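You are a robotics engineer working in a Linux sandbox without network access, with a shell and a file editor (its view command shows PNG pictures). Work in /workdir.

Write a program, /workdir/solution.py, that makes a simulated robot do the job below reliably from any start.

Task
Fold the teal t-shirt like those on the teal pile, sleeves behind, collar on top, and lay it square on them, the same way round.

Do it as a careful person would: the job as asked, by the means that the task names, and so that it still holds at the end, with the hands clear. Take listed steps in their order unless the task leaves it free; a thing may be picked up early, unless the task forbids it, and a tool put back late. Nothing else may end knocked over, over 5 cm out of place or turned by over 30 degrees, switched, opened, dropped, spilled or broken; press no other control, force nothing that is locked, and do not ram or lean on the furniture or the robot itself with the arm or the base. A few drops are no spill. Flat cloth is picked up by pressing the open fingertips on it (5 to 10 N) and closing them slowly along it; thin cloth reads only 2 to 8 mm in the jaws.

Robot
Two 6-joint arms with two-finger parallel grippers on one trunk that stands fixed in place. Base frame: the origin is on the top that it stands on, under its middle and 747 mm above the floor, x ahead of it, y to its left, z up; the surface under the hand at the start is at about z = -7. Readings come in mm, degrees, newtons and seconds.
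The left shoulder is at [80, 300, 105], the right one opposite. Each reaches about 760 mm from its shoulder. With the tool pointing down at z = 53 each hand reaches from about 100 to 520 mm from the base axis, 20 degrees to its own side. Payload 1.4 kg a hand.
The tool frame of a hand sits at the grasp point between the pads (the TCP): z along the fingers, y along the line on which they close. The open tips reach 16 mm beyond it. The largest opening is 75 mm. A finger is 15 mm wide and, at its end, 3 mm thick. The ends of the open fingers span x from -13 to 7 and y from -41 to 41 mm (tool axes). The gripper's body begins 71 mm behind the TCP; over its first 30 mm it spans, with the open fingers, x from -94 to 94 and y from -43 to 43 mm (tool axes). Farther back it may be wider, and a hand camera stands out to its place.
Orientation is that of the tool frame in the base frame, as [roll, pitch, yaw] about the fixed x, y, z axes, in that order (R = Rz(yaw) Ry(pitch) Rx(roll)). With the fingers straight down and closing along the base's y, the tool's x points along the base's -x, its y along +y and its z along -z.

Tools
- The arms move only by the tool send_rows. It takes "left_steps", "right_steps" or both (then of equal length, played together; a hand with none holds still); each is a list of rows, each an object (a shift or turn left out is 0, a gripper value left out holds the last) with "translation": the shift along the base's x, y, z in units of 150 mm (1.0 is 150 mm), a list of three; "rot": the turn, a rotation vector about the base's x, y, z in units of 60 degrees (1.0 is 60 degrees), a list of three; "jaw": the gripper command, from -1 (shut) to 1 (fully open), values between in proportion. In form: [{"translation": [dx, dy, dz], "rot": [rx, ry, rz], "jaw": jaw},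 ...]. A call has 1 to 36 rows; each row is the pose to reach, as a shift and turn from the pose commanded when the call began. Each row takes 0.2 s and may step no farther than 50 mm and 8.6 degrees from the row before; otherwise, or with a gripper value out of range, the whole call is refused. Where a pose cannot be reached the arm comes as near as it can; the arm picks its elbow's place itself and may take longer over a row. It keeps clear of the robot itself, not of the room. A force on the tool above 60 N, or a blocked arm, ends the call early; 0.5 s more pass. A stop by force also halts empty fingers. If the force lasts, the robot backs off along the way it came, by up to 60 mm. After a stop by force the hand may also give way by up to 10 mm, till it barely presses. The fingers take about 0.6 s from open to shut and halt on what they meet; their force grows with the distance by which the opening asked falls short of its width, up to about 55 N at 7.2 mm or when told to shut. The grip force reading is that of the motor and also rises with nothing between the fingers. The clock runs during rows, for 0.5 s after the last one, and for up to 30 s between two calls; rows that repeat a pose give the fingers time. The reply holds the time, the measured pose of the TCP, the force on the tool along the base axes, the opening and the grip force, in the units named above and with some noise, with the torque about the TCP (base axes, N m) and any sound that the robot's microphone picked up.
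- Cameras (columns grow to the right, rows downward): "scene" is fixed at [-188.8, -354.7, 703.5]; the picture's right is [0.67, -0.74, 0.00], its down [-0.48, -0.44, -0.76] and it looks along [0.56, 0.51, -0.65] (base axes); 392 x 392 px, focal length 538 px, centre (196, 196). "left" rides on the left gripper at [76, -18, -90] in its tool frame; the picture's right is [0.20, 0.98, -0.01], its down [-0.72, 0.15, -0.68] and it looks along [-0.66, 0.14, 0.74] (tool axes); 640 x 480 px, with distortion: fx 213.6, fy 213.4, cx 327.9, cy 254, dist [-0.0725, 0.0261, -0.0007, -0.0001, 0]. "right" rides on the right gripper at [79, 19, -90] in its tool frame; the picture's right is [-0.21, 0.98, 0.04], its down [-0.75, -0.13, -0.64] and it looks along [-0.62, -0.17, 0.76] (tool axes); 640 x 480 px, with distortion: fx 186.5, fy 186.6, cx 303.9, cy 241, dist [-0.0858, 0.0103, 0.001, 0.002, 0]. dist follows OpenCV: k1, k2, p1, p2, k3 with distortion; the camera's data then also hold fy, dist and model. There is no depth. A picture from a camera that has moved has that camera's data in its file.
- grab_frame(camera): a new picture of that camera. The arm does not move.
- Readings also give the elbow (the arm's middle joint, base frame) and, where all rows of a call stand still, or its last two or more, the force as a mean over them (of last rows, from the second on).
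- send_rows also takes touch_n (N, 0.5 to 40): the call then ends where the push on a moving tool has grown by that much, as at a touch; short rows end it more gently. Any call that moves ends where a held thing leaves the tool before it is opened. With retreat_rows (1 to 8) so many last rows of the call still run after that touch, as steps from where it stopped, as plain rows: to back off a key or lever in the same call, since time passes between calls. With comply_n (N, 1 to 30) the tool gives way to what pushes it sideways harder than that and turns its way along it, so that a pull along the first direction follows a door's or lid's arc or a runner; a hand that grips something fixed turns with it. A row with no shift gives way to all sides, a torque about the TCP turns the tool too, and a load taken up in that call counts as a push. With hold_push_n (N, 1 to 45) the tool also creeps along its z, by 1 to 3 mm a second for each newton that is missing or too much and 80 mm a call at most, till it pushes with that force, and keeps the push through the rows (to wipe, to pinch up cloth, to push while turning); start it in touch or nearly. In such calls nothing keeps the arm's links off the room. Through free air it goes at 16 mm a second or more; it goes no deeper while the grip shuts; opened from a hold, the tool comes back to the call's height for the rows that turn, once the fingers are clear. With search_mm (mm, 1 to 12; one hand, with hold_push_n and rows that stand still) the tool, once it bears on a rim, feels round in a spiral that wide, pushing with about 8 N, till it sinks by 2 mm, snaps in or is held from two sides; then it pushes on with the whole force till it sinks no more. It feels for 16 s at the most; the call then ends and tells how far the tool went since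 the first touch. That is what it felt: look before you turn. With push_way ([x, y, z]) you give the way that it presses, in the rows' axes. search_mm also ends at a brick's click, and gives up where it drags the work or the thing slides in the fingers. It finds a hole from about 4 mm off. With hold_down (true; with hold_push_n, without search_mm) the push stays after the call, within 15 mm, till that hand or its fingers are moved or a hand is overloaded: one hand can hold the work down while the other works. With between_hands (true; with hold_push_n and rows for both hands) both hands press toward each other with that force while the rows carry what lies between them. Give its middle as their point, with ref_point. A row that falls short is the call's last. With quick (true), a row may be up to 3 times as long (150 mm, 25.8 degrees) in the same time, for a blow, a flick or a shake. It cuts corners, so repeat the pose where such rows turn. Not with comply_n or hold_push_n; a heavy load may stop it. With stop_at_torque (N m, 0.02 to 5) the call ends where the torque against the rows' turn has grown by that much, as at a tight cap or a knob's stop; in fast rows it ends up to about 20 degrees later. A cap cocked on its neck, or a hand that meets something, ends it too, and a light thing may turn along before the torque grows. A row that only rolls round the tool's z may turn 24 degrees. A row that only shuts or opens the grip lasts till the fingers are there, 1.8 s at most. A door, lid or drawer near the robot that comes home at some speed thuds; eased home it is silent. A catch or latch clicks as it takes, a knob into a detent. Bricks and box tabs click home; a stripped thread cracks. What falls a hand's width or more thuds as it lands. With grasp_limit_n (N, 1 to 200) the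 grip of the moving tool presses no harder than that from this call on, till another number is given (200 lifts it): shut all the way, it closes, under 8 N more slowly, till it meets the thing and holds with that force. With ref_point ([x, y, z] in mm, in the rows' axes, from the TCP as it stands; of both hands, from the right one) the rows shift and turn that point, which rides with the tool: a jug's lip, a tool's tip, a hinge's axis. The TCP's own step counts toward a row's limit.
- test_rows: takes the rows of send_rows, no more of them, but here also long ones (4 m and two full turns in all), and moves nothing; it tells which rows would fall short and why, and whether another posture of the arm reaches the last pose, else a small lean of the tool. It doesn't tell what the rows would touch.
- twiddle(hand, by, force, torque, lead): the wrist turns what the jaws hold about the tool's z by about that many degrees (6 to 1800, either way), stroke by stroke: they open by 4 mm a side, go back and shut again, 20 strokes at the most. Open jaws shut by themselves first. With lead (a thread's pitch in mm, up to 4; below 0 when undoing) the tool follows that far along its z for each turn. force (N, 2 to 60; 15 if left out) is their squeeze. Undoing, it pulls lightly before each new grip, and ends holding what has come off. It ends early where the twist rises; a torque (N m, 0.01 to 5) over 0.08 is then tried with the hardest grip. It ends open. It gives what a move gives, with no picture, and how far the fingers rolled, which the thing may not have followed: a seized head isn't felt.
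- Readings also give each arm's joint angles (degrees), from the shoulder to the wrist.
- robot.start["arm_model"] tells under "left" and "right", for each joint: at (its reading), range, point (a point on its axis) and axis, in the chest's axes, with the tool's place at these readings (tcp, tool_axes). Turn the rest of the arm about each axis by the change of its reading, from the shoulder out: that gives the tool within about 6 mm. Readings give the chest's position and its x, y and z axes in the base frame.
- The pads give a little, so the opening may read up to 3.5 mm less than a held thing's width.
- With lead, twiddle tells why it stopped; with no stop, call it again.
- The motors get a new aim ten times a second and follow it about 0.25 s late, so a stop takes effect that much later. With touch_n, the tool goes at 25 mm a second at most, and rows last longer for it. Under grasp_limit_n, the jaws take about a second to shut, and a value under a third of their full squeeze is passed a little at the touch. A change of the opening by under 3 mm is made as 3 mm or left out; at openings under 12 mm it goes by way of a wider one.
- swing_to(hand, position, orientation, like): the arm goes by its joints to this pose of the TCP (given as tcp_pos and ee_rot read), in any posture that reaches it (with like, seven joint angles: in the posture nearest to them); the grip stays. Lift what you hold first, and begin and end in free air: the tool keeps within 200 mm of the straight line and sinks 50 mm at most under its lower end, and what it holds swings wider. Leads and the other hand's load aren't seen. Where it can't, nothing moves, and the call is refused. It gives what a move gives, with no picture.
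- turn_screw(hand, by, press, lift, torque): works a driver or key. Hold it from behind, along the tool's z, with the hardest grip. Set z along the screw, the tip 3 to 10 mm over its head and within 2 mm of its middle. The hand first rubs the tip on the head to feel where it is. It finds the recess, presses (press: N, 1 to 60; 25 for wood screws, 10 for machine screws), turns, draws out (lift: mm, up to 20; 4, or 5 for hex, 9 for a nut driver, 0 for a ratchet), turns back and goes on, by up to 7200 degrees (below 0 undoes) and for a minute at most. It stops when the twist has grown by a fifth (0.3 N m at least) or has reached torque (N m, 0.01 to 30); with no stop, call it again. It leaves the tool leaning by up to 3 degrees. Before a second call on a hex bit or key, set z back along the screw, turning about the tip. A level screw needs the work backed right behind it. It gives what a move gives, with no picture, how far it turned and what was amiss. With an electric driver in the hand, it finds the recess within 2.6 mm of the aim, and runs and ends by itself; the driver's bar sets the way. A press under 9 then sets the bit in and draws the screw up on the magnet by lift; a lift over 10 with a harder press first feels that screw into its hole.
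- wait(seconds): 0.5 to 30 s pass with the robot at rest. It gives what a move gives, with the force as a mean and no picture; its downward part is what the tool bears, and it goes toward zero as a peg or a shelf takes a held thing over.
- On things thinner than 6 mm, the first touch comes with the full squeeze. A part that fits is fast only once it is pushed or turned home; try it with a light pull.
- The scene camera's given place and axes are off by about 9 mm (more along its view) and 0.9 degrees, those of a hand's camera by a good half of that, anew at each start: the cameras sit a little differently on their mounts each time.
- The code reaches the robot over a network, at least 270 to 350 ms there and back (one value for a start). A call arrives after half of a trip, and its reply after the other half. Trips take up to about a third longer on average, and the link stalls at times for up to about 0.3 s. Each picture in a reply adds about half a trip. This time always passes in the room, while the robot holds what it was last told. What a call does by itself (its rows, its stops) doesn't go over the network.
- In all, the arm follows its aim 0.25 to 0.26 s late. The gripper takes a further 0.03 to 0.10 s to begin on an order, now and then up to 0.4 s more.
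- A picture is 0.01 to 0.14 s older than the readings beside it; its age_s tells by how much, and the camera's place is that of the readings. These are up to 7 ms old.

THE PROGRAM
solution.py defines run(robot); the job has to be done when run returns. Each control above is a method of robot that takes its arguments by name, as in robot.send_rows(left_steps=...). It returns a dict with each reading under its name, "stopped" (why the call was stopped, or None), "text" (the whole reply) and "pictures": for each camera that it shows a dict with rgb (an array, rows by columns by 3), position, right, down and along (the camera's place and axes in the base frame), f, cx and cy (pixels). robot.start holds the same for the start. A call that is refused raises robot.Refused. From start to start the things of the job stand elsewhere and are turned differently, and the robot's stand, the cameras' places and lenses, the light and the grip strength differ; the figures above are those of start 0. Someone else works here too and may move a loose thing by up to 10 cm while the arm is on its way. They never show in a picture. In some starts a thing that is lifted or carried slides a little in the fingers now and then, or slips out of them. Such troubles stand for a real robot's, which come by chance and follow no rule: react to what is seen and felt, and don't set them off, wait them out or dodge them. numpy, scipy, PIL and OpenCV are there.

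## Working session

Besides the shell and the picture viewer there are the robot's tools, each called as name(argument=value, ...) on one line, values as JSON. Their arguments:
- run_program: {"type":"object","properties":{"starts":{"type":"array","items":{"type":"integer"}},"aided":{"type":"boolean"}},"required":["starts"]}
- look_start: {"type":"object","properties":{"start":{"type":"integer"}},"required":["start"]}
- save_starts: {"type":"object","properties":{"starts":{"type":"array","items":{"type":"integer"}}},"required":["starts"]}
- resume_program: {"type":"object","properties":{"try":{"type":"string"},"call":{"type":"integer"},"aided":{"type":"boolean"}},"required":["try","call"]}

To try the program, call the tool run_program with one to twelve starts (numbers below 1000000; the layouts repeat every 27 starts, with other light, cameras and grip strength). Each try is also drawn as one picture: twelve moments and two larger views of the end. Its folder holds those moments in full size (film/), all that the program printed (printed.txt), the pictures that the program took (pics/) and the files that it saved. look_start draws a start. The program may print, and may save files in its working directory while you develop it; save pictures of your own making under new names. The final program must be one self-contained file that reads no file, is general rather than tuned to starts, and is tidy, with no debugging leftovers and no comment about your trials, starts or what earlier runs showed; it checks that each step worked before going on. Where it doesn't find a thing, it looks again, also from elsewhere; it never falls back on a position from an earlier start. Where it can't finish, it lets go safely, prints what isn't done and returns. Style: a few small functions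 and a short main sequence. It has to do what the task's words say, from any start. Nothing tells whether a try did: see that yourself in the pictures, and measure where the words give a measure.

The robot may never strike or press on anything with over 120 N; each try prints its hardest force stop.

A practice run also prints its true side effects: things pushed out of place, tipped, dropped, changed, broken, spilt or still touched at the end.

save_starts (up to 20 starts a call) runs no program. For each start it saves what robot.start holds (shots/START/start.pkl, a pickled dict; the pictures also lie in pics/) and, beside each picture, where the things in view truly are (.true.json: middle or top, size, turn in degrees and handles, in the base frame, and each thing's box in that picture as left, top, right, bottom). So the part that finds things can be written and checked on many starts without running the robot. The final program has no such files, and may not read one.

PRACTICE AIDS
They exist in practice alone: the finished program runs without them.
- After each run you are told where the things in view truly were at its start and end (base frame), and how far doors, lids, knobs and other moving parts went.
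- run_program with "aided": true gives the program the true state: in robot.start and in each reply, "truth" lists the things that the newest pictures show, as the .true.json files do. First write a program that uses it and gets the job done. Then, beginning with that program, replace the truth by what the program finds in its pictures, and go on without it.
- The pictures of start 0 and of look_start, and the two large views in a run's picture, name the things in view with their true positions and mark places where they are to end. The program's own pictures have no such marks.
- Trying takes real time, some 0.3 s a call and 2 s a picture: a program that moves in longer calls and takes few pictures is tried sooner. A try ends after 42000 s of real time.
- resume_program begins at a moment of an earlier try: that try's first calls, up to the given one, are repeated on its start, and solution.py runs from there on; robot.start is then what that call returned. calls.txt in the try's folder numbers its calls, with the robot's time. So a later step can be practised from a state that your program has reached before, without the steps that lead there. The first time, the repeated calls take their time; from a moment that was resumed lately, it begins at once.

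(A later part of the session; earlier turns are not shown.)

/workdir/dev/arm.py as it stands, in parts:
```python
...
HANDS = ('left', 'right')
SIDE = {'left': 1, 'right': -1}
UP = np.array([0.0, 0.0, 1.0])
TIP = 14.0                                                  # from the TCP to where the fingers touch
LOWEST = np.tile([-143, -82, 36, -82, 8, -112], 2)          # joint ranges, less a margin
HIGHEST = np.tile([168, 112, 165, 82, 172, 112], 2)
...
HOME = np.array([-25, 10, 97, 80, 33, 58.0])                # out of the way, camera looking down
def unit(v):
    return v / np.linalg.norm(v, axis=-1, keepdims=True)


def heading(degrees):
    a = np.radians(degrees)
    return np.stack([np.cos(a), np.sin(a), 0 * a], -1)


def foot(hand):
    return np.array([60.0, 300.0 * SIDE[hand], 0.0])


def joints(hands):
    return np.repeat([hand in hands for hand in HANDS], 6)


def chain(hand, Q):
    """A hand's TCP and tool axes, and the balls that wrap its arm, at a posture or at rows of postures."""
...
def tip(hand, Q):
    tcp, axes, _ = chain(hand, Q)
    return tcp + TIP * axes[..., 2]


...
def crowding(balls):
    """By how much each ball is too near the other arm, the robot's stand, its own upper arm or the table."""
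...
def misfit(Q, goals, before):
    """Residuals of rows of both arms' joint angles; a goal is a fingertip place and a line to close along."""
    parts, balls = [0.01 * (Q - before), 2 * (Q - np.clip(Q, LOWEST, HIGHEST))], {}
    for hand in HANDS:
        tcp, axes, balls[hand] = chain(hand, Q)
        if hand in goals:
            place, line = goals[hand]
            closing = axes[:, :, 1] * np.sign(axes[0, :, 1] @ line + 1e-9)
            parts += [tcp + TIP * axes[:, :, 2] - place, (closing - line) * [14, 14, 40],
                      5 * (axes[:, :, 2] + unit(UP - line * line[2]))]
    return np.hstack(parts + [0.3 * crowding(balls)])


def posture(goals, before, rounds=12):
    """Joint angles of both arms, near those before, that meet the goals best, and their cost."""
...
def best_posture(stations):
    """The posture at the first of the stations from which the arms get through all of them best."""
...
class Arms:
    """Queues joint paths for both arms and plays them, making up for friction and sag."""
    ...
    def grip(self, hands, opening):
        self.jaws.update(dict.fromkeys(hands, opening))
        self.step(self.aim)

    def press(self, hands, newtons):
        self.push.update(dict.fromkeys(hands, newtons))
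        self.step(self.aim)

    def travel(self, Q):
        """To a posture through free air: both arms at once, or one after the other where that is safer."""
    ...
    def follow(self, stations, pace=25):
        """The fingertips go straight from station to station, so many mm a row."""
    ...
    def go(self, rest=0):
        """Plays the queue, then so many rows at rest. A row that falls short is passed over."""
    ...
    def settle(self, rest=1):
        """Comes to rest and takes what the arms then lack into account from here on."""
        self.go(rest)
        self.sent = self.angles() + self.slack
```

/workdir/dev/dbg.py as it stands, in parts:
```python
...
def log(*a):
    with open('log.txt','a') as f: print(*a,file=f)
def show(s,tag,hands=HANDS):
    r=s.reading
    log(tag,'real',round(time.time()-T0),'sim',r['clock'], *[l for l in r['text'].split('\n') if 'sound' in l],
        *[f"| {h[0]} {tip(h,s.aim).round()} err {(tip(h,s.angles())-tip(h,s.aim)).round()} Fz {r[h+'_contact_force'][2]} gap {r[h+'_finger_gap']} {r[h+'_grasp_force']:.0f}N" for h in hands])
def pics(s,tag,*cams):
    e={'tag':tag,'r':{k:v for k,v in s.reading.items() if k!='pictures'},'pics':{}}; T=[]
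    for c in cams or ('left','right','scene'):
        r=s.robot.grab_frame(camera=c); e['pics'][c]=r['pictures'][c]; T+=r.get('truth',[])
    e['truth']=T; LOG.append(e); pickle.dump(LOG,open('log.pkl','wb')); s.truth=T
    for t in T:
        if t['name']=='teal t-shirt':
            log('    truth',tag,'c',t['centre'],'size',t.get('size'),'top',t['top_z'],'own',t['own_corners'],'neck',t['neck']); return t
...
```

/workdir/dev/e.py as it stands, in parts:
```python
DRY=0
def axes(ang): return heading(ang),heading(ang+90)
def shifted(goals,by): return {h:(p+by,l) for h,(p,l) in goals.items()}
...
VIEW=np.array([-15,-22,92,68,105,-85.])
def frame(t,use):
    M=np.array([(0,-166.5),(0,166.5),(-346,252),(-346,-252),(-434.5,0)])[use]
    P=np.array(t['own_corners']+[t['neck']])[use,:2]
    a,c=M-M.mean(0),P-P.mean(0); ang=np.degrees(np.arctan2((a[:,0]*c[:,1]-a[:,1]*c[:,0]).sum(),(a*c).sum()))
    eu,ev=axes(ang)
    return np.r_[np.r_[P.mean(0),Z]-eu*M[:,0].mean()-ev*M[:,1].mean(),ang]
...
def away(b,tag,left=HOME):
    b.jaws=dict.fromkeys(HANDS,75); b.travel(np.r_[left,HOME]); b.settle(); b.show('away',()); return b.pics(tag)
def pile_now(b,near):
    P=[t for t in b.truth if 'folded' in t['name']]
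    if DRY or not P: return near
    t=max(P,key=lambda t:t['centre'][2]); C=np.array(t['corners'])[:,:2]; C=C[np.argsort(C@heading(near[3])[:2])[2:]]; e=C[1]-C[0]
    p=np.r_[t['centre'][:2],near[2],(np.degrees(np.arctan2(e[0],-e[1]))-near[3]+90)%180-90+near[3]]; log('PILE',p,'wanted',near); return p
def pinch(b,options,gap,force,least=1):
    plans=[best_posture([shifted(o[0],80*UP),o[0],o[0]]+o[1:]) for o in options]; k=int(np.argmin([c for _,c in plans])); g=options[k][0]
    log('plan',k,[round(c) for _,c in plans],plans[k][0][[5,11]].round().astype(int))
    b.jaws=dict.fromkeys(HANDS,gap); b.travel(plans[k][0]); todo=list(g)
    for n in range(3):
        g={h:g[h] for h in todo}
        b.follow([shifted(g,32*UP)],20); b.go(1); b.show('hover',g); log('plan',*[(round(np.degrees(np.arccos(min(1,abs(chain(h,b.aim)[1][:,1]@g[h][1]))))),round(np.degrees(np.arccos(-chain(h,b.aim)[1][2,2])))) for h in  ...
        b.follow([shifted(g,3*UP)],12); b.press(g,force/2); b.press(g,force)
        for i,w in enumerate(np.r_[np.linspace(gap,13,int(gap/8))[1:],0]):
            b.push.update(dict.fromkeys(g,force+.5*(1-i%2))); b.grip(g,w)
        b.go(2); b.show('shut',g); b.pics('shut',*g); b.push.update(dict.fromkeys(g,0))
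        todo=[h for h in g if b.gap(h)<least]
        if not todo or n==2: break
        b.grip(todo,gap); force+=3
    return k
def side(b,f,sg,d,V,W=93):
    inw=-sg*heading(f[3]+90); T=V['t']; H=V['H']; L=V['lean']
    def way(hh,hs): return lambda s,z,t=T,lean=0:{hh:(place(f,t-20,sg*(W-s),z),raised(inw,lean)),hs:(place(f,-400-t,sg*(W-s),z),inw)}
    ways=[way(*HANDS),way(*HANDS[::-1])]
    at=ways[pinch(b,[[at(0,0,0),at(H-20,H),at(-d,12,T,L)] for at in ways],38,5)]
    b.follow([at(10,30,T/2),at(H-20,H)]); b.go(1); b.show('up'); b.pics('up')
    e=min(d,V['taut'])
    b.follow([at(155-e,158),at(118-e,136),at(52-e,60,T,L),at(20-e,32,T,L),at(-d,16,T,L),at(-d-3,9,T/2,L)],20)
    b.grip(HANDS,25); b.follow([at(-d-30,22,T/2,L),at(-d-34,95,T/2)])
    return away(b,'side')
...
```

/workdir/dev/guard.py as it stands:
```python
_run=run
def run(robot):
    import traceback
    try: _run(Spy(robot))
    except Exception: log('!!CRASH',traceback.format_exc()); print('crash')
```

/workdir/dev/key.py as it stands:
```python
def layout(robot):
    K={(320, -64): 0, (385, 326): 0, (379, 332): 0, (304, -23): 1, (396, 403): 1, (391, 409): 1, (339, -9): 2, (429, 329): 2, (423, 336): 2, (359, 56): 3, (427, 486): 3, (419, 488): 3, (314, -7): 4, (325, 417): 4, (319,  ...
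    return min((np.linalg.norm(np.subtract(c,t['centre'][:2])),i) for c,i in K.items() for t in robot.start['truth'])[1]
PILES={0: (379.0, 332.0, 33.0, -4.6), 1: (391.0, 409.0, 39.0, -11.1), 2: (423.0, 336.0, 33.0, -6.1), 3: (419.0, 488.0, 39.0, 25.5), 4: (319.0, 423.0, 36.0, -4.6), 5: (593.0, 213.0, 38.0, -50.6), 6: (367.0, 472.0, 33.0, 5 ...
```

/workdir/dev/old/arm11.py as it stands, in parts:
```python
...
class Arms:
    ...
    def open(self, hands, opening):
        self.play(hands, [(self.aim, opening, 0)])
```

```bash
cd /workdir/dev && cat t8.py vis.py lib.py kin.py fake.py v1.py v2.py
```

```text
exec(open('dev/lib.py').read())
from scipy.optimize import least_squares
from scipy import ndimage as ni
HALF=np.array([(0,166.5),(-264,166.5),(-250,208),(-332,261),(-346,252),(-402,158),(-436,68),(-447,54),(-437,35),(-434.5,0)])
def poly(H): return np.vstack([H,H[-2::-1]*[1,-1]])
def sdist(P,poly):
    a=poly; e=np.roll(poly,-1,0)-a; d=P[:,None]-a; t=np.clip((d*e).sum(2)/(e*e).sum(1),0,1)
    r=d-t[...,None]*e; n=np.linalg.norm(r,axis=2); k=n.argmin(1); i=np.arange(len(P))
    return n[i,k]*np.sign(r[i,k,0]*e[k,1]-r[i,k,1]*e[k,0])
def edges(p):
    rgb=p['rgb']; T=tealness(rgb); m=(T>0.2).astype(np.uint8)
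    cs=[c[:,0] for c in cv2.findContours(m,0,1)[0] if len(c)>60]
    if not cs: return np.zeros((0,2))
    c=np.vstack(cs)[::4].astype(float)
    S=cv2.GaussianBlur(m.astype(np.float32),(0,0),2); gy,gx=np.gradient(S)
    at=lambda I,q: ni.map_coordinates(I,[q[...,1],q[...,0]],order=1,mode='nearest')
    n=-np.c_[at(gx,c),at(gy,c)]; n/=np.linalg.norm(n,axis=1)[:,None]+1e-9
    red=rgb[...,0].astype(np.float32); s=np.arange(-4,4.1,.5); pr=at(red,c[:,None]+n[:,None]*s[:,None])
    lo,hi=pr[:,:2].mean(1),pr[:,-2:].mean(1)
    f=np.clip((pr-lo[:,None])/(hi-lo+1e-6)[:,None],0,1); c2=c+n*((1-f).sum(1)*.5-4.25)[:,None]
    gin=at(rgb[...,1].astype(np.float32),c-4*n)
    ok=(hi>0.85*gin)&(c.min(1)>4)&(c[:,0]<rgb.shape[1]-5)&(c[:,1]<rgb.shape[0]-5)
    return c2[ok]
data={}
for i in [0,1,2,3,4,6,7,9]:
    L=pickle.load(open(f'runs/006_start{i}/log.pkl','rb')); t=truth(i)[0]; z=t['centre'][2]
    oc=np.array(t['own_corners'])[:,:2]
    ev=(oc[1]-oc[0]+oc[2]-oc[3]); ev/=np.linalg.norm(ev); eu=np.array([ev[1],-ev[0]]); o0=(oc[0]+oc[1])/2
    loc=lambda P:np.c_[(P[:,:2]-o0)@eu,(P[:,:2]-o0)@ev]
    for h in ['left','right']:
        V=[]
        for e in L:
            if h in e['pics']:
                p=e['pics'][h]; q=mq(e['r'],h); P,R=fk(h,q); A=cam_axes(p); d=rays(p,edges(p))
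                G=ground(p['position'],A,d,z); rng=np.linalg.norm(G-p['position'],axis=1)
                w=rng**2/p['position'][2]/500
                k=(abs(sdist(loc(G),poly(HALF)))<45*w+10)&(w<2.5)
                V.append((q,R.T@(p['position']-P),R.T@A,d[k],np.maximum(w[k],.6)))
        def pose(x,v,y=np.zeros(6)):
            P,R=fk(h,v[0]+x[:6]); P=P+R@x[12:15]; return P+R@(v[1]+x[6:9])+y[:3],Rot.from_rotvec(y[3:],degrees=True).as_matrix()@R@Rot.from_rotvec(x[9:12],degrees=True).as_matrix()@v[2]
        def r1(x,v,y=np.zeros(6)): return sdist(loc(ground(*pose(x,v,y),v[3],z)),poly(HALF))/v[4]
        rob=lambda r,s: s*np.sign(r)*np.sqrt(np.log1p((r/s)**2))
        x=np.zeros(15); pri=np.r_[[3]*6,[4]*3,[1]*3,[.01]*3]
        for s in (20,6,2): x=least_squares(lambda x:np.r_[np.concatenate([rob(r1(x,v),s) for v in V])*.2,x/pri],x).x
        print(i,h[0],'dq',x[:6],'mount',x[6:9],x[9:12],'med',np.array([np.median(abs(r1(x,v))) for v in V]))
        q=np.array([30,55,50,60,90,0.]); P,R=fk(h,q); P2,R2=fk(h,q+x[:6]); print('     tcp err',P2-P,Rot.from_matrix(R2@R.T).as_rotvec(degrees=True))
import cv2
def tealness(rgb):
    r, g, b = cv2.split(cv2.GaussianBlur(rgb.astype(np.float32), (0, 0), 0.8))
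    return (np.minimum(g, 1.2 * b) - r) / (g + r + 12) * (b < 1.6 * g)
def cam_axes(p):
    u,_,v=np.linalg.svd(np.array([p['right'],p['down'],p['along']]).T); return u@v
def rays(p,uv):
    K=np.array([[p['f'],0,p['cx']-.5],[0,p.get('fy',p['f']),p['cy']-.5],[0,0,1]])
    xy=cv2.undistortPointsIter(np.asarray(uv,float).reshape(-1,1,2),K,np.array(p.get('dist',np.zeros(5)),float),None,None,(3,60,1e-6)).reshape(-1,2)
    return np.c_[xy,np.ones(len(xy))]
def proj(p,X,o=None,A=None):
    c=(np.asarray(X,float)-(p['position'] if o is None else o))@(cam_axes(p) if A is None else A)
    x,y=c[...,0]/c[...,2],c[...,1]/c[...,2]
    r2=x*x+y*y
    ok=(c[...,2]>0)&(r2<7)
    if 'dist' in p:
        k1,k2,p1,p2,k3=p['dist']; f=1+k1*r2+k2*r2*r2+k3*r2**3
        x,y=x*f+2*p1*x*y+p2*(r2+2*x*x),y*f+p1*(r2+2*y*y)+2*p2*x*y
    return np.stack([np.where(ok,x*p['f']+p['cx']-.5,-9),y*p.get('fy',p['f'])+p['cy']-.5],-1)
def ground(o,A,d,z):
    w=d@A.T; return o+w*((z-o[2])/np.minimum(w[:,2],-1e-3))[:,None]
import sys,glob,pickle,json
for f in ('kin','vis'): exec(open(f'/workdir/dev/{f}.py').read())
np.set_printoptions(precision=1,suppress=True,linewidth=200,floatmode='fixed',sign=' ')
def mq(r,h): return ik(h,r[h+'_tcp_pos'],Rot.from_euler('xyz',r[h+'_ee_rot'],degrees=True).as_matrix())
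def truth(i):
    th={}
    for c in ['scene','left','right']:
        for t in json.load(open(f'/workdir/shots/{i%27}/pics/000_{c}.true.json'))['things']: th[t['centre'][2]]=t
    return [th[k] for k in sorted(th)]
def top(p,z=0,x=(640,60),y=(300,-330),s=2.):
    X,Y=np.meshgrid(np.arange(x[0],x[1],-s),np.arange(y[0],y[1],-s),indexing='ij')
    uv=proj(p,np.stack([X,Y,X*0+z],-1)).astype(np.float32)
    return cv2.remap(p['rgb'][:,:,::-1],uv[...,0],uv[...,1],1)
def label(im,t):
    im=np.ascontiguousarray(im); cv2.putText(im,str(t),(3,14),0,0.5,(0,0,255),1); return im
def grid(ims,cols,f='/workdir/dev/m.png'):
    H=max(i.shape[0] for i in ims); rows=[np.hstack([np.pad(i,((0,H-i.shape[0]),(0,0),(0,0))) for i in ims[k:k+cols]]) for k in range(0,len(ims),cols)]
    W=max(r.shape[1] for r in rows); cv2.imwrite(f,np.vstack([np.pad(r,((0,0),(0,W-r.shape[1]),(0,0))) for r in rows]))
def runs(n): return sorted(glob.glob(f'/workdir/runs/{int(n):03d}_start*'),key=lambda d:int(d.split('start')[-1].split('_')[0]))
def pile_frame(t):
    C=np.array(t['corners'])[:,:2]; E=np.roll(C,-1,0)-C; e=E[np.argmin(abs(np.linalg.norm(E,axis=1)-186))]
    return np.array(t['centre'][:2]),np.degrees(np.arctan2(e[0],-e[1]))
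import numpy as np
from scipy.spatial.transform import Rotation as Rot
SIDE = {'left': 1, 'right': -1}
UPPER, FORE, CRANK, PALM = 264.0, 252.2, 13.76, 73.9
TCP_OFF = np.array([44.0, 0.0, 166.3])
LIMITS = np.array([[-148, 173], [-88, 118], [2, 175], [-88, 88], [2, 178], [-118, 118]], float)

def fk(hand, q):
    s = -SIDE[hand]
    q1, q2, q4, q5, q6, q7 = q
    Rz = Rot.from_euler('z', s * q1, degrees=True).as_matrix()
    d = lambda a: np.array([np.sin(np.radians(a)), 0, np.cos(np.radians(a))])
    phi = q2 + q4 + q5
    p = np.array([20, 0, 105.]) + UPPER * d(q2) + FORE * d(q2 + q4 - CRANK) + PALM * d(phi)
    R = Rz @ Rot.from_euler('YXZ', [phi, s * (q6 - 90), s * q7], degrees=True).as_matrix()
    return np.array([60, 300 * SIDE[hand], 0]) + Rz @ p + R @ TCP_OFF, R

def ik(hand, p, R):
    s = -SIDE[hand]
    w = np.asarray(p, float) - R @ TCP_OFF - [60, 300 * SIDE[hand], 105]
    th = np.arctan2(w[1], w[0])
    c, n = np.cos(th), np.sin(th)
    M = np.array([[c, n, 0], [-n, c, 0], [0, 0, 1]]) @ R
    phi = np.arctan2(M[0, 2], M[2, 2]) % (2 * np.pi)
    b = -np.arcsin(np.clip(M[1, 2], -1, 1))
    roll = np.arctan2(M[1, 0], M[1, 1])
    r = np.hypot(w[0], w[1]) - 20 - PALM * np.sin(phi)
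    z = w[2] - PALM * np.cos(phi)
    k = (r * r + z * z - UPPER ** 2 - FORE ** 2) / (2 * UPPER * FORE)
    if abs(k) > 1:
        return None
    e = np.arccos(k)
    q2 = np.arctan2(r, z) - np.arctan2(FORE * np.sin(e), UPPER + FORE * np.cos(e))
    q = np.degrees([s * th, q2, e, phi - q2 - e, s * b, s * roll])
    return q + [0, 0, CRANK, -CRANK, 90, 0]
"""kinematic dry run of solution.py (no cloth)"""
import os,time
exec(open('/workdir/dev/lib.py').read())
class Robot:
    class Refused(Exception): pass
    def __init__(s,i):
        s.start=pickle.load(open(f'/workdir/shots/{i}/start.pkl','rb')); s.start['truth']=truth(i); s.r=dict(s.start); s.t=0; s.w=[]; s.all=[]
    def grab_frame(s,camera): s.t+=.5; return {'pictures':{camera:{}},'truth':s.start['truth']}
    def hook(s,rows):
        s.Q=rows[-1]; s.all.append(rows); c=g['crowding']({h:g['chain'](h,rows[:,:12])[2] for h in SIDE})
        if c.max()>20: k=c.max(0).argmax(); s.w.append((round(s.t),round(c.max()),'arms' if k<35 else 'stand' if (k-35)%70<30 else 'root' if (k-35)%70<40 else 'floor'))
    def send_rows(s,**kw):
        r=dict(s.r)
        for j,h in enumerate(SIDE):
            rows=kw.get(h+'_steps')
            assert len(rows)<=36; n=len(rows); p,R=np.zeros(3),Rot.identity()
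            for row in rows:
                p2=150*np.array(row['translation']); R2=Rot.from_rotvec(60*np.array(row['rot']),degrees=True)
                assert np.linalg.norm(p2-p)<=50 and (R2*R.inv()).magnitude()<=np.radians(8.6)
                p,R=p2,R2
            r[h+'_joint angles']=np.insert(s.Q[6*j:6*j+6],2,0); r[h+'_finger_gap']=max(7,s.Q[12+j]); r[h+'_grasp_force']=55
        s.t+=n*.2+.85; r['clock']=round(s.t,1); s.r=r; return r
os.makedirs('/tmp/fk',exist_ok=True); os.chdir('/tmp/fk')
for i in sys.argv[1:]:
    open('log.txt','w'); g={}; exec(open('/workdir/solution.py').read(),g); r=Robot(int(i)); t0=time.time(); g['DRY']=1
    f=g['as_steps']; g['as_steps']=lambda a,rows:(r.hook(rows[:len(f(a,rows)['left_steps'])]),f(a,rows))[1]; g['run'](r)
    print(i,'sim',round(r.t),'cpu',round(time.time()-t0),r.w,*[l[5:].strip() for l in open('log.txt') if l.startswith('plan')])
exec(open('/workdir/dev/lib.py').read())
ims=[]
for d in runs(sys.argv[1]):
    for e in pickle.load(open(d+'/log.pkl','rb')):
        if e['tag'] in sys.argv[3:]:
            if e['tag']=='end': c=truth(int(d.split('start')[-1].split('_')[0]))[2]['centre']; im=top(e['pics']['left'],z=35,x=(c[0]+290,c[0]-290),y=(c[1]+200,c[1]-230),s=2.3)
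            else: im=top(e['pics']['right'],x=(660,80),y=(210,-220),s=2.3)
            ims.append(label(im,d.split('start')[-1]+e['tag']))
grid(ims,int(sys.argv[2]))
exec(open('/workdir/dev/lib.py').read())
# run cols H starts tags cams
ims=[]; H=int(sys.argv[3])
for d in runs(sys.argv[1]):
    if sys.argv[4]!='all' and d.split('start')[-1] not in sys.argv[4].split(','): continue
    for e in pickle.load(open(d+'/log.pkl','rb')):
        if e['tag'] in sys.argv[5].split(','):
            for c in sys.argv[6].split(','):
                if c in e['pics']:
                    im=e['pics'][c]['rgb'][:,:,::-1]; ims.append(label(cv2.resize(im,(im.shape[1]*H//im.shape[0],H),interpolation=cv2.INTER_AREA),d.split('start')[-1]+e['tag']+c[0]))
grid(ims,int(sys.argv[2]))
```

View /workdir/start0/pics/000_scene.png

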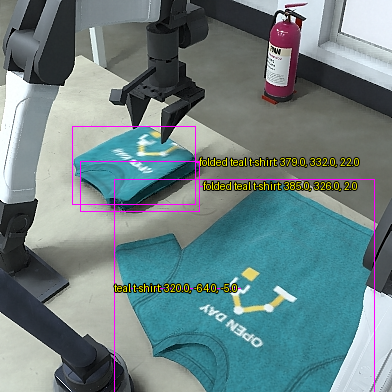

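```bash
cd /workdir/dev && ls ../runs/015_start7 ../runs/015_start7/film && python3 v1.py 15 6 end
```

```text
../runs/015_start7:
calls.txt
film
film.png
log.pkl
log.txt
pics
printed.txt
solution.py

../runs/015_start7/film:
00_0s.png
01_15s.png
02_28s.png
03_48s.png
04_64s.png
05_82s.png
06_97s.png
07_112s.png
08_132s.png
09_153s.png
10_173s.png
11_187s.png
```

View /workdir/dev/m.png

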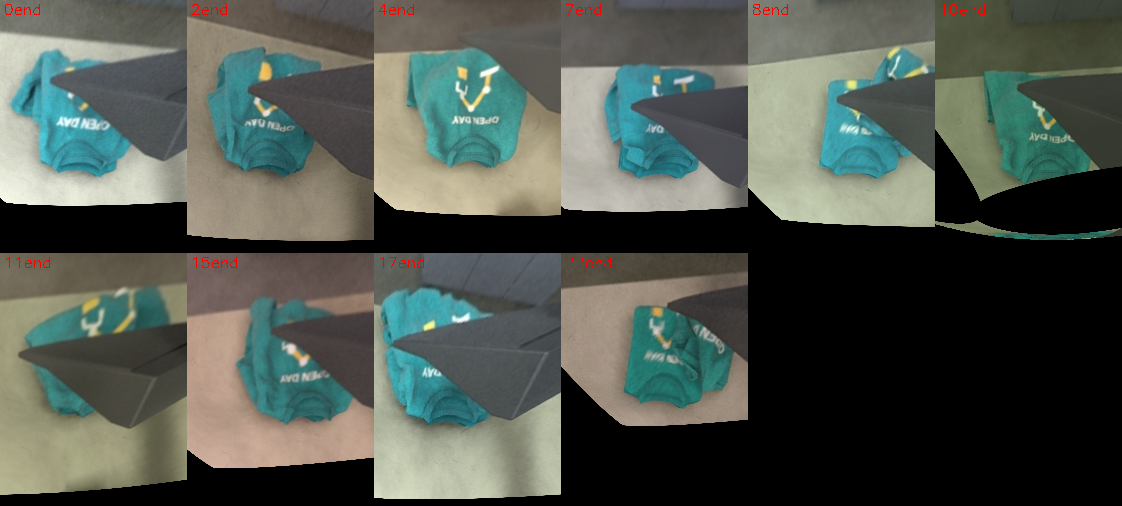

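View /workdir/runs/015_start7/film.png

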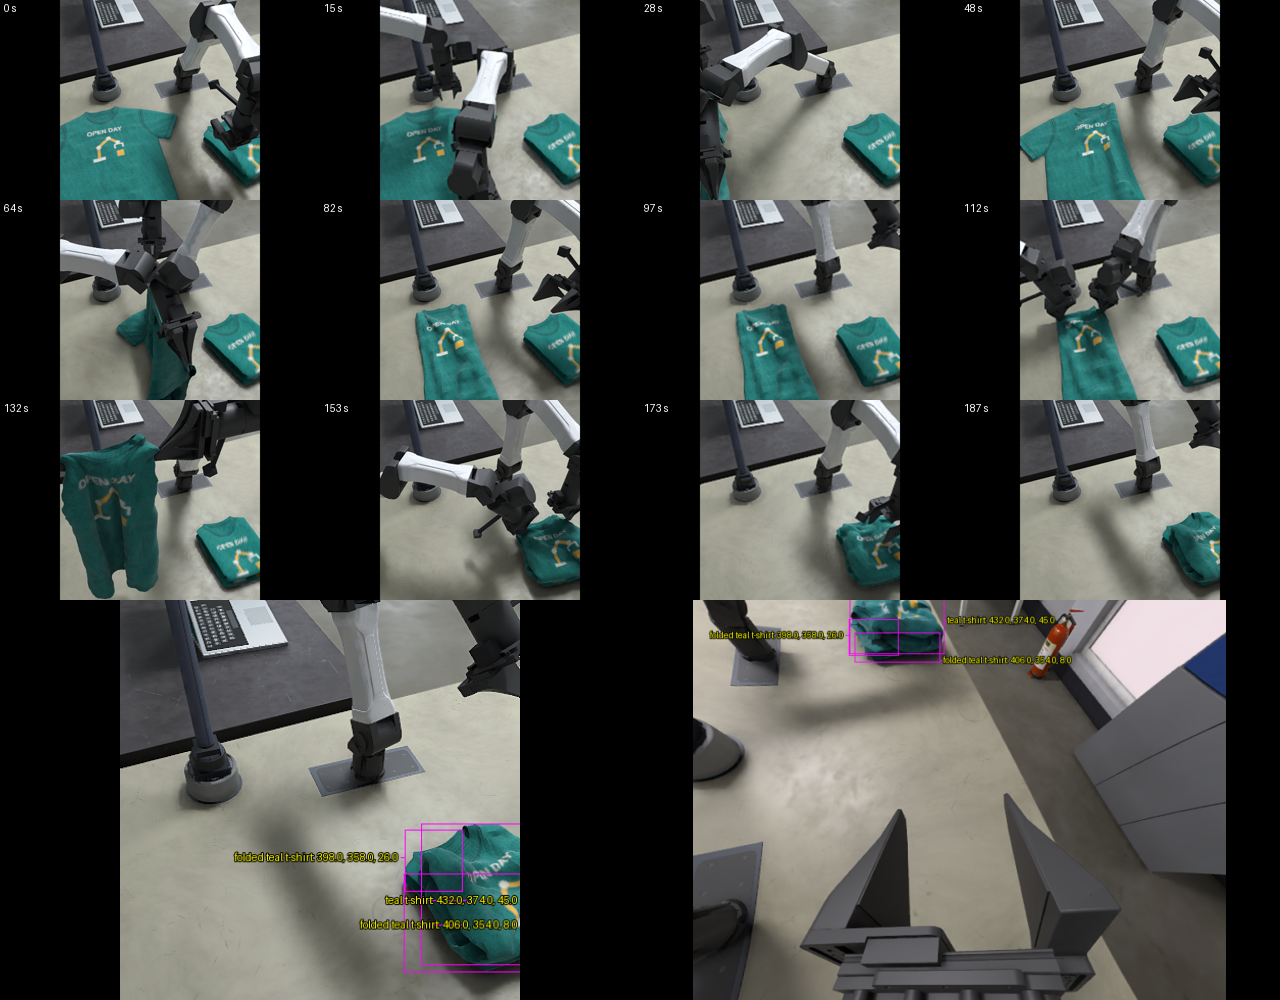

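```bash
cd /workdir
which gcc cc g++ clang tcc; grep -h "truth side" runs/015_start{7,0,2}/log.txt | cut -c1-100
cd dev && cat > t16.py <<'E'
exec(open('arm.py').read())
import time
def place(f,u,v,z=0): return f[:3]+u*heading(f[3])+v*heading(f[3]+90)+z*UP
def raised(line,deg): return line*np.cos(np.radians(deg))+UP*np.sin(np.radians(deg))
def misfit(Q, goals, before):
    parts, balls = [0.01 * (Q - before), 2 * (Q - np.clip(Q, LOWEST, HIGHEST))], {}
    for hand in HANDS:
        tcp, axes, balls[hand] = chain(hand, Q)
        if hand in goals:
            place, line = goals[hand]
            closing = axes[:, :, 1]
            ridge=unit(np.cross(line,UP))
            parts += [tcp + TIP * axes[:, :, 2] - place, 14*(closing@ridge)[:,None], 3 * (axes[:, :, 2] + UP)]
    return np.hstack(parts + [0.3 * crowding(balls)])
for hc,hf in (HANDS,HANDS[::-1]):
  print('collar hand',hc)
  for th in (-25,0,25,50):
    for x in (320,400):
      out=[]
      for y in (150,200,250,300,350):
        p=np.array([x,y,36,th]); at=lambda s,z:{hc:(place(p,-62,93-s,z),heading(th+90)),hf:(place(p,103,93-s,z),heading(th+90))}
        S=[at(165,15),at(-15,170),at(200,320)]
        Q,c=best_posture(S); e=0; cr=0
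        for g in S:
            Q,_=posture(g,Q,30); e=max(e,*[np.linalg.norm(tip(h,Q)-g[h][0]) for h in g]); cr=max(cr,crowding({h:chain(h,Q[None])[2] for h in HANDS}).max())
        out.append(f'{c:5.0f}/{e:3.0f}/{cr:2.0f}')
      print(th,x,*out,sep='  ')
E
time python3 t16.py
```

```text
    truth side c [305.0, 12.0, 4.0] size None top 20.0 own [[527.0, -139.0, 1.0], [532.0, 61.0, 1.0]
    truth side c [300.0, 25.0, 7.0] size None top 30.0 own [[523.0, -35.0, 1.0], [517.0, 47.0, 1.0],
    truth side c [320.0, 21.0, -3.0] size None top 13.0 own [[549.0, -119.0, -5.0], [547.0, 84.0, -6
    truth side c [326.0, 22.0, 0.0] size None top 18.0 own [[554.0, -19.0, -6.0], [552.0, 56.0, -6.0
    truth side c [333.0, 13.0, -4.0] size None top 9.0 own [[561.0, -130.0, -6.0], [556.0, 74.0, -6.
    truth side c [334.0, 20.0, -2.0] size None top 12.0 own [[565.0, -26.0, -6.0], [553.0, 53.0, -7.
collar hand left
-25  320     23/  0/ 0     27/  0/ 1     33/  0/ 1     40/  0/ 0    824/ 26/ 0
-25  400     28/  0/ 1     31/  0/ 0     38/  0/ 0    900/ 28/ 0   4677/ 66/ 0
0  320     38/  0/ 1     62/  0/ 2     42/  0/ 0    276/ 14/ 1   3323/ 55/ 1
0  400     46/  0/ 1     47/  0/ 1    226/ 12/ 5   2780/ 50/ 0   8766/ 91/ 0
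25  320     39/  0/ 1     50/  0/ 1     54/  0/ 0    568/ 20/14   4382/ 63/12
25  400     52/  0/ 0     59/  0/ 1    264/ 12/12   3021/ 52/16   9993/ 94/19
50  320    384/  5/26    804/ 12/28    154/  1/ 9    401/  7/20   4813/ 50/49
50  400    145/  1/11    209/  1/12    383/  8/28   3396/ 33/36  13311/ 75/45
collar hand right
-25  320     39/  0/ 4     46/  0/ 1     52/  0/ 2     80/  1/ 5   1092/ 30/ 4
-25  400     89/  1/ 4     85/  1/ 4     87/  1/ 3    312/ 14/ 5   3450/ 56/ 4
0  320     24/  0/ 1     25/  0/ 1     32/  0/ 1     42/  0/ 1    115/  4/ 6
0  400     30/  0/ 1     31/  0/ 1     41/  0/ 4     83/  1/ 4    752/ 24/ 4
25  320     24/  0/ 0     24/  0/ 0     28/  0/ 1     36/  0/ 1     58/  0/ 2
25  400     34/  0/ 2     30/  0/ 0     34/  0/ 0     41/  0/ 1     55/  0/ 1
50  320     22/  0/ 0     23/  0/ 0     26/  0/ 0     31/  0/ 0     39/  0/ 1
50  400     25/  0/ 0     28/  0/ 0     32/  0/ 0     37/  0/ 0     46/  0/ 0which: no gcc in (/usr/local/sbin:/usr/local/bin:/usr/sbin:/usr/bin:/sbin:/bin)
which: no cc in (/usr/local/sbin:/usr/local/bin:/usr/sbin:/usr/bin:/sbin:/bin)
which: no g++ in (/usr/local/sbin:/usr/local/bin:/usr/sbin:/usr/bin:/sbin:/bin)
which: no clang in (/usr/local/sbin:/usr/local/bin:/usr/sbin:/usr/bin:/sbin:/bin)
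which: no tcc in (/usr/local/sbin:/usr/local/bin:/usr/sbin:/usr/bin:/sbin:/bin)

real	1m23.612s
user	1m17.232s
sys	0m6.510s
```

```bash
cd /workdir/dev && sed -i 's/(closing - line) \* \[14, 14, 40\],/(closing - line) * [14, 14, np.interp(place[2], (70, 150), (40, 8))],/' arm.py && cat > t16.py <<'E'
exec(open('arm.py').read())
def place(f,u,v,z=0): return f[:3]+u*heading(f[3])+v*heading(f[3]+90)+z*UP
for th in (0,15,30):
    for x in (260,340,420):
      out=[]
      for y in (-100,-140,-180,-220,-260):
        p=np.array([x,y,0,th]); g={'right':(place(p,-80,0),heading(th+90)),'left':(place(p,80,0),heading(th+90))}
        Q,c=best_posture([g]); g2={'left':g['right'],'right':g['left']};  Q2,c2=best_posture([g2])
        out.append(f'{c:5.0f}/'+'/'.join(f'{np.degrees(np.arccos(-chain(h,Q)[1][2,2])):2.0f}' for h in HANDS)+f' ({c2:3.0f})')
      print(th,x,*out,sep='  ')
E
time python3 t16.py
```

```text
0  260     14/10/22 (  6)     17/ 1/42 ( 62)     98/ 7/ 5 ( 82)    153/29/25 (120)    196/44/28 (185)
0  340     15/22/27 ( 29)     42/26/27 ( 47)     71/32/27 ( 59)    207/43/28 ( 80)    204/47/26 (122)
0  420     75/30/27 ( 40)    225/22/32 ( 40)    106/42/37 ( 27)    141/49/35 ( 51)    255/57/32 ( 79)
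15  260      9/13/25 ( 79)     24/19/11 (100)     73/38/ 9 (136)    173/42/ 6 (143)    325/37/27 (183)
15  340     15/ 2/42 ( 55)     45/ 6/44 ( 83)    123/13/44 (104)    165/38/36 (142)    197/45/26 (167)
15  420     83/27/42 (177)    157/18/46 ( 46)    198/44/28 ( 71)    204/47/25 (100)    287/54/27 (166)
30  260      5/21/10 (147)     26/40/ 3 (109)     90/42/ 3 (117)    151/40/26 (138)    108/27/16 (156)
30  340     12/13/33 ( 94)     34/10/35 (131)     68/42/ 7 (170)    101/39/28 (141)    125/45/26 (157)
30  420     42/ 9/44 ( 90)     92/31/39 (108)    103/40/31 (149)    162/47/27 (214)    225/52/25 (333)
real	0m16.540s
user	0m15.067s
sys	0m1.634s
```

```bash
cd /workdir/dev && cp e.py old/e15.py && python3 - <<'E'
s=open('e.py').read()
s=s[:s.index('def side(')].replace("b.follow([shifted(g,3*UP)],12); b.press(g,force/2); b.press(g,force)","b.follow([shifted(g,3*UP)],6); [b.press(g,force*i/4) for i in (1,2,3,4)]")
s+='''def half(b,f,g,V):
    U=V['U']; v=V['v']; T=V['t']; H=V['H']
    def on(f,s,z,t=T,lean=0): return {h:(place(f,U-s,SIDE[h]*(v+t),z),raised(-heading(f[3]),lean)) for h in HANDS}
    pinch(b,[[on(f,0,0,0),on(g,H-20,H),on(g,0,12,T,-5)]],40,5,2.3)
    b.follow([on(f,5,35,T/2),on(f,60,H),on(g,H-10,H)],22); b.go(3); b.show('up'); b.pics('up')
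    b.follow([on(g,175,160),on(g,60,55),on(g,18,16),on(g,15,9,T/2)],20)
    b.grip(HANDS,25); b.follow([on(g,-12,22,T/2),on(g,-16,95,T/2)])
    return away(b,'half')
def slide(b,a,c,F=8):
    d=c-a; c=c+np.r_[unit(d[:3]+1e-6)*min(20,2*np.linalg.norm(d[:3])),np.clip(d[3],-13,13)]
    ways=[lambda t,z=0,turn=turn:{'left':(((1-t)*a+t*c)[:3]+UP*z,heading((1-t)*a[3]+t*c[3]+turn))} for turn in (0,90)]
    plans=[best_posture([at(0,70),at(0),at(.5),at(1)]) for at in ways]; k=int(np.argmin([c for _,c in plans])); at=ways[k]; log('plan slide',round(plans[k][1]))
    b.jaws['left']=75; b.travel(np.where(joints(['left']),plans[k][0],b.aim)); b.follow([at(0,35)],20); b.settle()
    b.follow([at(0,0)],12); b.press(['left'],F/2); b.press(['left'],F)
    b.follow([at(t) for t in np.linspace(0,1,9)[1:]],14); b.go(1); b.show('slid',['left'])
    b.press(['left'],0); b.follow([at(1,80)])
def shove(b,a,c):
    d=(c-a)[:3]*[1,1,0]; n=unit(d); turn=max((0,90,180,270),key=lambda t:heading(a[3]+t)@n); m=heading(a[3]+turn)
    o=place(a,13,0,Z+8-a[2])-n*(93 if turn%180 else 103)/(n@m); L=np.linalg.norm(d)
    at=lambda s,z=0:{'left':(o+s*n+z*UP,heading(a[3]+turn+90))}
    Q,cost=best_posture([at(-50,100),at(-50),at(L)]); log('plan shove',round(cost))
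    b.jaws['left']=75; b.travel(np.where(joints(['left']),Q,b.aim)); b.follow([at(-50,30)],20); b.settle()
    b.follow([at(-50)],7); b.follow([at(L)],12); b.go(1); b.show('shoved',['left']); b.pics('shoved','left','scene')
    b.follow([at(L-35,5),at(L-40,100)])
def lay(b,f,fold,p,V,W=93):
    T=V['t2']; G=V['gap']; hc,hf=HANDS[::-1] if p[3]>-30 else HANDS; L=V['lean']
    uc=V['uc']; uf=fold-24; q=np.r_[place(p,338,0),p[3]]
    def on(f,s,z,t=T,lean=0): return {h:(place(f,u,W-s,z),raised(heading(f[3]+90),lean)) for h,u in ((hc,uc-t),(hf,uf+t))}
    E=2*W-G/2; O=V['over']
    lift=[on(f,2*W-6,35,T/2),on(f,70,250,T,15),on(f,20,345,T,35)]
    down=[on(q,260,V['z0'],T,45),on(q,60,245,T,50),on(q,-O,E+6,T,55),on(q,-O+12,E-10,T,55)]
    back=[on(q,70,105,T,50),on(q,130,55,T,L),on(q,E-5,28,T,L),on(q,E+V['d'],15,T/2,L)]
    pinch(b,[[on(f,2*W,0,0)]+lift[1:]+[down[0],down[2],back[-1]]],G,V['F'],4.5)
    b.follow(lift); b.go(2); b.show('up'); b.pics('hang')
    b.follow(down[:1],22); b.go(2); b.show('over'); b.settle(); b.pics('over')
    b.follow(down[1:],15); b.go(); b.show('out'); b.pics('out')
    b.follow(back,15); b.go(); b.show('laid'); b.pics('laid')
    b.grip(HANDS,28); b.follow([on(q,E+V['d']+32,32,T/2,L),on(q,E+V['d']+45,100,T/2,L)])
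def run(robot):
    global Z
    k=layout(robot); b=Arms(robot)
    V=dict(U=-220,v=140,t=10,H=240,t2=5,gap=50,F=6,uc=-392,over=15,z0=290,lean=35,d=8)
    V.update({0:{},1:dict(gap=62),2:dict(v=110),4:dict(gap=42),7:dict(gap=70,F=8),8:dict(H=215),10:dict(z0=340,gap=62),
              11:dict(uc=-375,gap=62),15:dict(z0=255,over=0),17:dict(t2=12,d=20),12:dict(over=30),25:dict(lean=50,v=150)}.get(k,{}))
    log('variant',k,V); pile=np.array(PILES[k])
    t=away(b,'start',VIEW); Z=t['centre'][2]; f=frame(t,[0,1,2,3,4] if k not in(12,25) else [0,1,4] if k==12 else [2,3,4])
    n=np.r_[unit(np.array([350,0])-pile[:2]),0,0]
    for s in range(0,300,10):
        p=pile+s*n
        if np.linalg.norm((place(p,-60 if p[3]>-30 else 100,93+V['over'])-foot('right'))[:2])<742: break
    log('plan slide',s)
    g=np.r_[np.array([355,min(0,p[1]-290),Z])+220*heading(12),12]
    t=half(b,f,g,V); fold=-222
    if not DRY:
        log('predicted',g); g[:2]=(np.array(t['neck'])+434.5*heading(g[3]))[:2]
        hem=(np.array(t['own_corners'])[:2]-g[:3])@np.array(axes(g[3])).T; fold=hem[:,0].mean()/2-4; log('is',g,'hem',*hem,'fold',fold); fold=np.clip(fold,-240,-210)
    if s: slide(b,pile,p); away(b,'slid',VIEW); p=pile_now(b,p)
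    lay(b,g,fold,p,V)
    away(b,'end',VIEW); p=pile_now(b,p)
    b.travel(np.r_[[10,-25,100,80,88,-10],HOME]); b.go(1); b.pics('end2','left')
    if s>20:
        shove(b,p,pile); away(b,'back',np.array([0,-25,100,80,88,-10])); pile_now(b,pile)
'''
open('e.py','w').write(s)
E
./mk.sh arm.py dbg.py key.py e.py guard.py; (python3 fake.py 0 1 2 4 7 8 10 11 15 17 12 25; cat /tmp/fk/log.txt | grep -A12 CRASH)
```

```text
0 sim 135 cpu 5 [(67, 26, 'stand')] slide 60 0 [35] [-45 -64] (0, 0) (0, 0) slide 0 0 [524] [  57 -111] (11, 18) (19, 14) shove 0
1 sim 144 cpu 5 [(73, 24, 'stand')] slide 140 0 [39] [-45 -58] (0, 0) (0, 0) slide 0 0 [524] [-111 -104] (14, 25) (4, 7) shove 0
2 sim 139 cpu 5 [(68, 25, 'stand')] slide 80 0 [33] [-56 -52] (0, 8) (0, 8) slide 0 0 [555] [-112  -99] (19, 21) (5, 8) shove 0
4 sim 138 cpu 5 [(68, 23, 'stand')] slide 130 0 [30] [-45 -60] (0, 0) (0, 0) slide 0 0 [451] [-110 -106] (7, 27) (2, 7) shove 0
7 sim 130 cpu 5 [(67, 24, 'stand')] slide 60 0 [32] [-49 -56] (0, 0) (0, 0) slide 0 0 [460] [  67 -106] (8, 32) (3, 19) shove 0
8 sim 139 cpu 5 [(74, 21, 'stand')] slide 130 0 [19] [-45 -61] (0, 0) (0, 0) slide 0 0 [500] [  65 -105] (14, 30) (3, 18) shove 0
10 sim 140 cpu 5 [(68, 25, 'stand')] slide 180 0 [42] [-41 -66] (0, 0) (0, 0) slide 0 0 [479] [-112  -99] (17, 23) (5, 7) shove 0
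11 sim 101 cpu 4 [(51, 25, 'stand'), (71, 20, 'arms')] slide 0 0 [52] [-38 -76] (0, 1) (0, 0) 0 [617] [-112  -96] (19, 28) (7, 7)
15 sim 130 cpu 5 [(67, 21, 'stand')] slide 70 0 [29] [-42 -60] (0, 0) (0, 0) slide 0 0 [479] [  67 -106] (10, 31) (4, 20) shove 0
17 sim 141 cpu 5 [(55, 22, 'root'), (72, 24, 'stand')] slide 30 0 [50] [-49 -54] (0, 0) (0, 0) slide 0 0 [649] [-112  -91] (20, 19) (7, 7) shove 0
12 sim 135 cpu 5 [(72, 20, 'stand'), (104, 22, 'arms')] slide 50 0 [32] [-46 -67] (0, 0) (0, 0) slide 0 0 [470] [  66 -104] (12, 32) (2, 19) shove 0
25 sim 130 cpu 5 [(68, 21, 'stand'), (99, 53, 'arms')] slide 60 0 [34] [-51 -56] (0, 0) (0, 0) slide 0 0 [447] [  67 -105] (10, 32) (3, 20) shove 0
```

```bash
cd /workdir/dev && cat > t16.py <<'E'
exec(open('arm.py').read())
import sys
def place(f,u,v,z=0): return f[:3]+u*heading(f[3])+v*heading(f[3]+90)+z*UP
def raised(line,deg): return line*np.cos(np.radians(deg))+UP*np.sin(np.radians(deg))
def on(f,s,z,lean=0): return {h:(place(f,u,186-s,z),raised(heading(f[3]+90),lean)) for h,u in (('right',-76),('left',76))}
q=np.array([410,290-93,36,0.])
for th in map(int,sys.argv[1:]):
    for x in (280,340,400):
      out=[]
      for y in (-40,-90,-140):
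        p=np.array([x,y,0,th]); S=[on(p,186,80),on(p,186,0),on(p,186,0),on(p,70,250,15),on(p,20,345,35),on(q,260,290,45),on(q,-15,170,55),on(q,170,15,35)]
        Q,c=best_posture(S); C=[]
        for i,g in enumerate(S):
            Q,c=posture(g,Q,30); C.append(c)
            if i==1: r=Q[[5,11]]
        out.append(' '.join(f'{c:3.0f}' for c in C[2:])+f' [{r[0]:4.0f} {r[1]:4.0f}]')
      print(th,x,*out,sep=' | ')
E
time (python3 t16.py 0 15 > /tmp/a & python3 t16.py 30 50 > /tmp/b; wait; cat /tmp/a /tmp/b)
```

```text
0 | 280 |  21  37  93  92  72  37 [  59  -97] |  20  40  92  92  72  37 [  60  -95] |  29  44  92  92  72  37 [  52  -85]
0 | 340 |  20  45  96 106  73  37 [  50 -107] |  22  49  94  91  72  37 [  48 -109] |  50  59  92  91  72  37 [  32 -112]
0 | 400 |  22  64 106 105  96  37 [  42 -112] |  61  75  94  91  72  37 [  24 -112] |  97  91  96  91  72  37 [  16 -112]
15 | 280 |   7  33 129  93  72  37 [-112 -112] |   8  31 117 172  73  37 [-112 -112] |  51  33 112 172  73  37 [-112 -108]
15 | 340 |  23  41 135 172  73  37 [-112 -112] |  28  40 125 172  73  37 [-112 -112] |  52  43 121 172  73  37 [-112 -112]
15 | 400 |  50  60 147 171  73  37 [-112 -112] |  85  64 145 106  73  37 [  63 -112] | 135  69 141  92  72  37 [-112 -112]
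30 | 280 |  10  48 140 189 121  83 [-111   27] |  12  46 133 113 103  87 [-109   19] |  26  47 130 113 102  95 [-100   16]
30 | 340 |  11  47 136 114 102  87 [-112   17] |  12  47 129 113 103  87 [-104   10] |  33  49 128 113 103  87 [ -98   -3]
30 | 400 |  14  52 140 113 102  83 [-112    9] |  30  50 131 113 102  95 [-112    2] |  69  53 130 136 186 133 [-112   -6]
50 | 280 |  10  43 146 113 102  87 [ -90   -0] |  13  38 128 113 102  95 [ -91   -8] |  29  37  78 167 125 178 [ -85  -27]
50 | 340 |  10  44 143 113 103  92 [ -96   -9] |  10  42 136 113 103  95 [ -90  -18] |  10  43  99 114 102  95 [ -85  -28]
50 | 400 |  10  46 136 113 102  95 [-101  -15] |  12  46 139 113 103  95 [ -91  -23] |  24  48 140 113 103  95 [ -80  -29]
real	0m30.672s
user	0m55.962s
sys	0m4.536s
```

```bash
cd /workdir/dev && sed -i 's/g=np.r_\[np.array(\[355,min(0,p\[1\]-290),Z\])+220\*heading(12),12\]/g=np.r_[np.array([372,min(0,p[1]-330),Z])+220*heading(0),0]/' e.py && ./mk.sh arm.py dbg.py key.py e.py guard.py; (python3 fake.py 0 1 2 4 7 8 10 11 15 17 12 25; cat /tmp/fk/log.txt | grep -A12 CRASH)
```

```text
0 sim 134 cpu 5 [(66, 21, 'floor')] slide 60 0 [30] [-45 -64] (0, 0) (0, 0) slide 0 0 [507] [ 45 -86] (14, 33) (4, 21) shove 0
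1 sim 138 cpu 5 [] slide 140 0 [33] [-45 -58] (0, 0) (0, 0) slide 0 0 [495] [ 44 -86] (14, 34) (5, 21) shove 0
2 sim 138 cpu 5 [(56, 25, 'root'), (62, 20, 'root')] slide 80 0 [27] [-56 -52] (0, 8) (0, 8) slide 0 0 [631] [-112  -69] (22, 35) (6, 8) shove 0
4 sim 133 cpu 5 [] slide 130 0 [25] [-45 -60] (0, 0) (0, 0) slide 0 0 [421] [ 54 -86] (4, 33) (1, 19) shove 0
7 sim 129 cpu 4 [] slide 60 0 [24] [-49 -56] (0, 0) (0, 0) slide 0 0 [407] [ 55 -88] (2, 33) (1, 19) shove 0
8 sim 134 cpu 5 [] slide 130 0 [18] [-45 -61] (0, 0) (0, 0) slide 0 0 [460] [ 50 -83] (12, 33) (5, 19) shove 0
10 sim 144 cpu 5 [(56, 25, 'root')] slide 180 0 [36] [-41 -66] (0, 0) (0, 0) slide 0 0 [546] [-112  -70] (20, 35) (6, 8) shove 0
11 sim 101 cpu 4 [(40, 26, 'root')] slide 0 0 [45] [-38 -76] (0, 1) (0, 0) 0 [766] [-112  -77] (25, 43) (8, 10)
15 sim 128 cpu 5 [] slide 70 0 [20] [-42 -60] (0, 0) (0, 0) slide 0 0 [414] [ 59 -90] (2, 32) (6, 20) shove 0
17 sim 132 cpu 5 [(55, 25, 'root'), (66, 25, 'stand')] slide 30 0 [44] [-49 -54] (0, 0) (0, 0) slide 0 0 [608] [ 34 -84] (4, 12) (30, 24) shove 0
12 sim 130 cpu 5 [(67, 20, 'floor'), (99, 22, 'arms')] slide 50 0 [27] [-46 -67] (0, 0) (0, 0) slide 0 0 [440] [ 53 -82] (8, 33) (3, 19) shove 0
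25 sim 130 cpu 4 [(98, 53, 'arms')] slide 60 0 [24] [-51 -56] (0, 0) (0, 0) slide 0 0 [383] [ 52 -90] (1, 33) (1, 19) shove 0
```

```bash
cd /workdir/dev && sed -i 's/np.array(\[372,min(0,p\[1\]-330),Z\])/np.array([392,min(30,p[1]-280),Z])/' e.py && ./mk.sh arm.py dbg.py key.py e.py guard.py; (python3 fake.py 0 1 2 4 7 8 10 11 15 17 12 25; cat /tmp/fk/log.txt | grep -A12 CRASH)
```

```text
0 sim 132 cpu 4 [(65, 21, 'floor')] slide 60 0 [20] [-45 -64] (0, 0) (0, 0) slide 0 0 [392] [ 54 -94] (1, 36) (1, 19) shove 0
1 sim 131 cpu 4 [] slide 140 0 [22] [-45 -58] (0, 0) (0, 0) slide 0 0 [402] [ 53 -95] (1, 36) (1, 19) shove 0
2 sim 132 cpu 5 [(67, 22, 'floor')] slide 80 0 [19] [-56 -52] (0, 8) (0, 8) slide 0 0 [429] [ 51 -95] (1, 36) (1, 19) shove 0
4 sim 133 cpu 5 [(67, 22, 'floor')] slide 130 0 [21] [-45 -60] (0, 0) (0, 0) slide 0 0 [391] [ 52 -94] (1, 36) (2, 19) shove 0
7 sim 129 cpu 5 [(66, 23, 'floor')] slide 60 0 [23] [-49 -56] (0, 0) (0, 0) slide 0 0 [392] [ 52 -95] (2, 35) (2, 19) shove 0
8 sim 132 cpu 5 [(68, 22, 'floor')] slide 130 0 [12] [-45 -61] (0, 0) (0, 0) slide 0 0 [395] [ 54 -94] (1, 36) (2, 19) shove 0
10 sim 134 cpu 5 [] slide 180 0 [22] [-41 -66] (0, 0) (0, 0) slide 0 0 [415] [ 53 -94] (1, 36) (1, 19) shove 0
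11 sim 100 cpu 4 [(51, 23, 'floor'), (83, 67, 'arms')] slide 0 0 [25] [-38 -76] (0, 1) (0, 0) 0 [595] [ 50 -91] (1, 44) (4, 18)
15 sim 129 cpu 5 [(66, 24, 'floor')] slide 70 0 [22] [-42 -60] (0, 0) (0, 0) slide 0 0 [412] [ 52 -94] (1, 35) (2, 19) shove 0
17 sim 136 cpu 5 [] slide 30 0 [24] [-49 -54] (0, 0) (0, 0) slide 0 0 [412] [ 50 -90] (0, 36) (2, 20) shove 0
12 sim 130 cpu 5 [(67, 22, 'floor'), (98, 22, 'arms')] slide 50 0 [21] [-46 -67] (0, 0) (0, 0) slide 0 0 [396] [ 53 -94] (1, 36) (1, 19) shove 0
25 sim 129 cpu 4 [(67, 24, 'floor'), (98, 53, 'arms')] slide 60 0 [25] [-51 -56] (0, 0) (0, 0) slide 0 0 [380] [ 51 -94] (1, 35) (2, 19) shove 0
```

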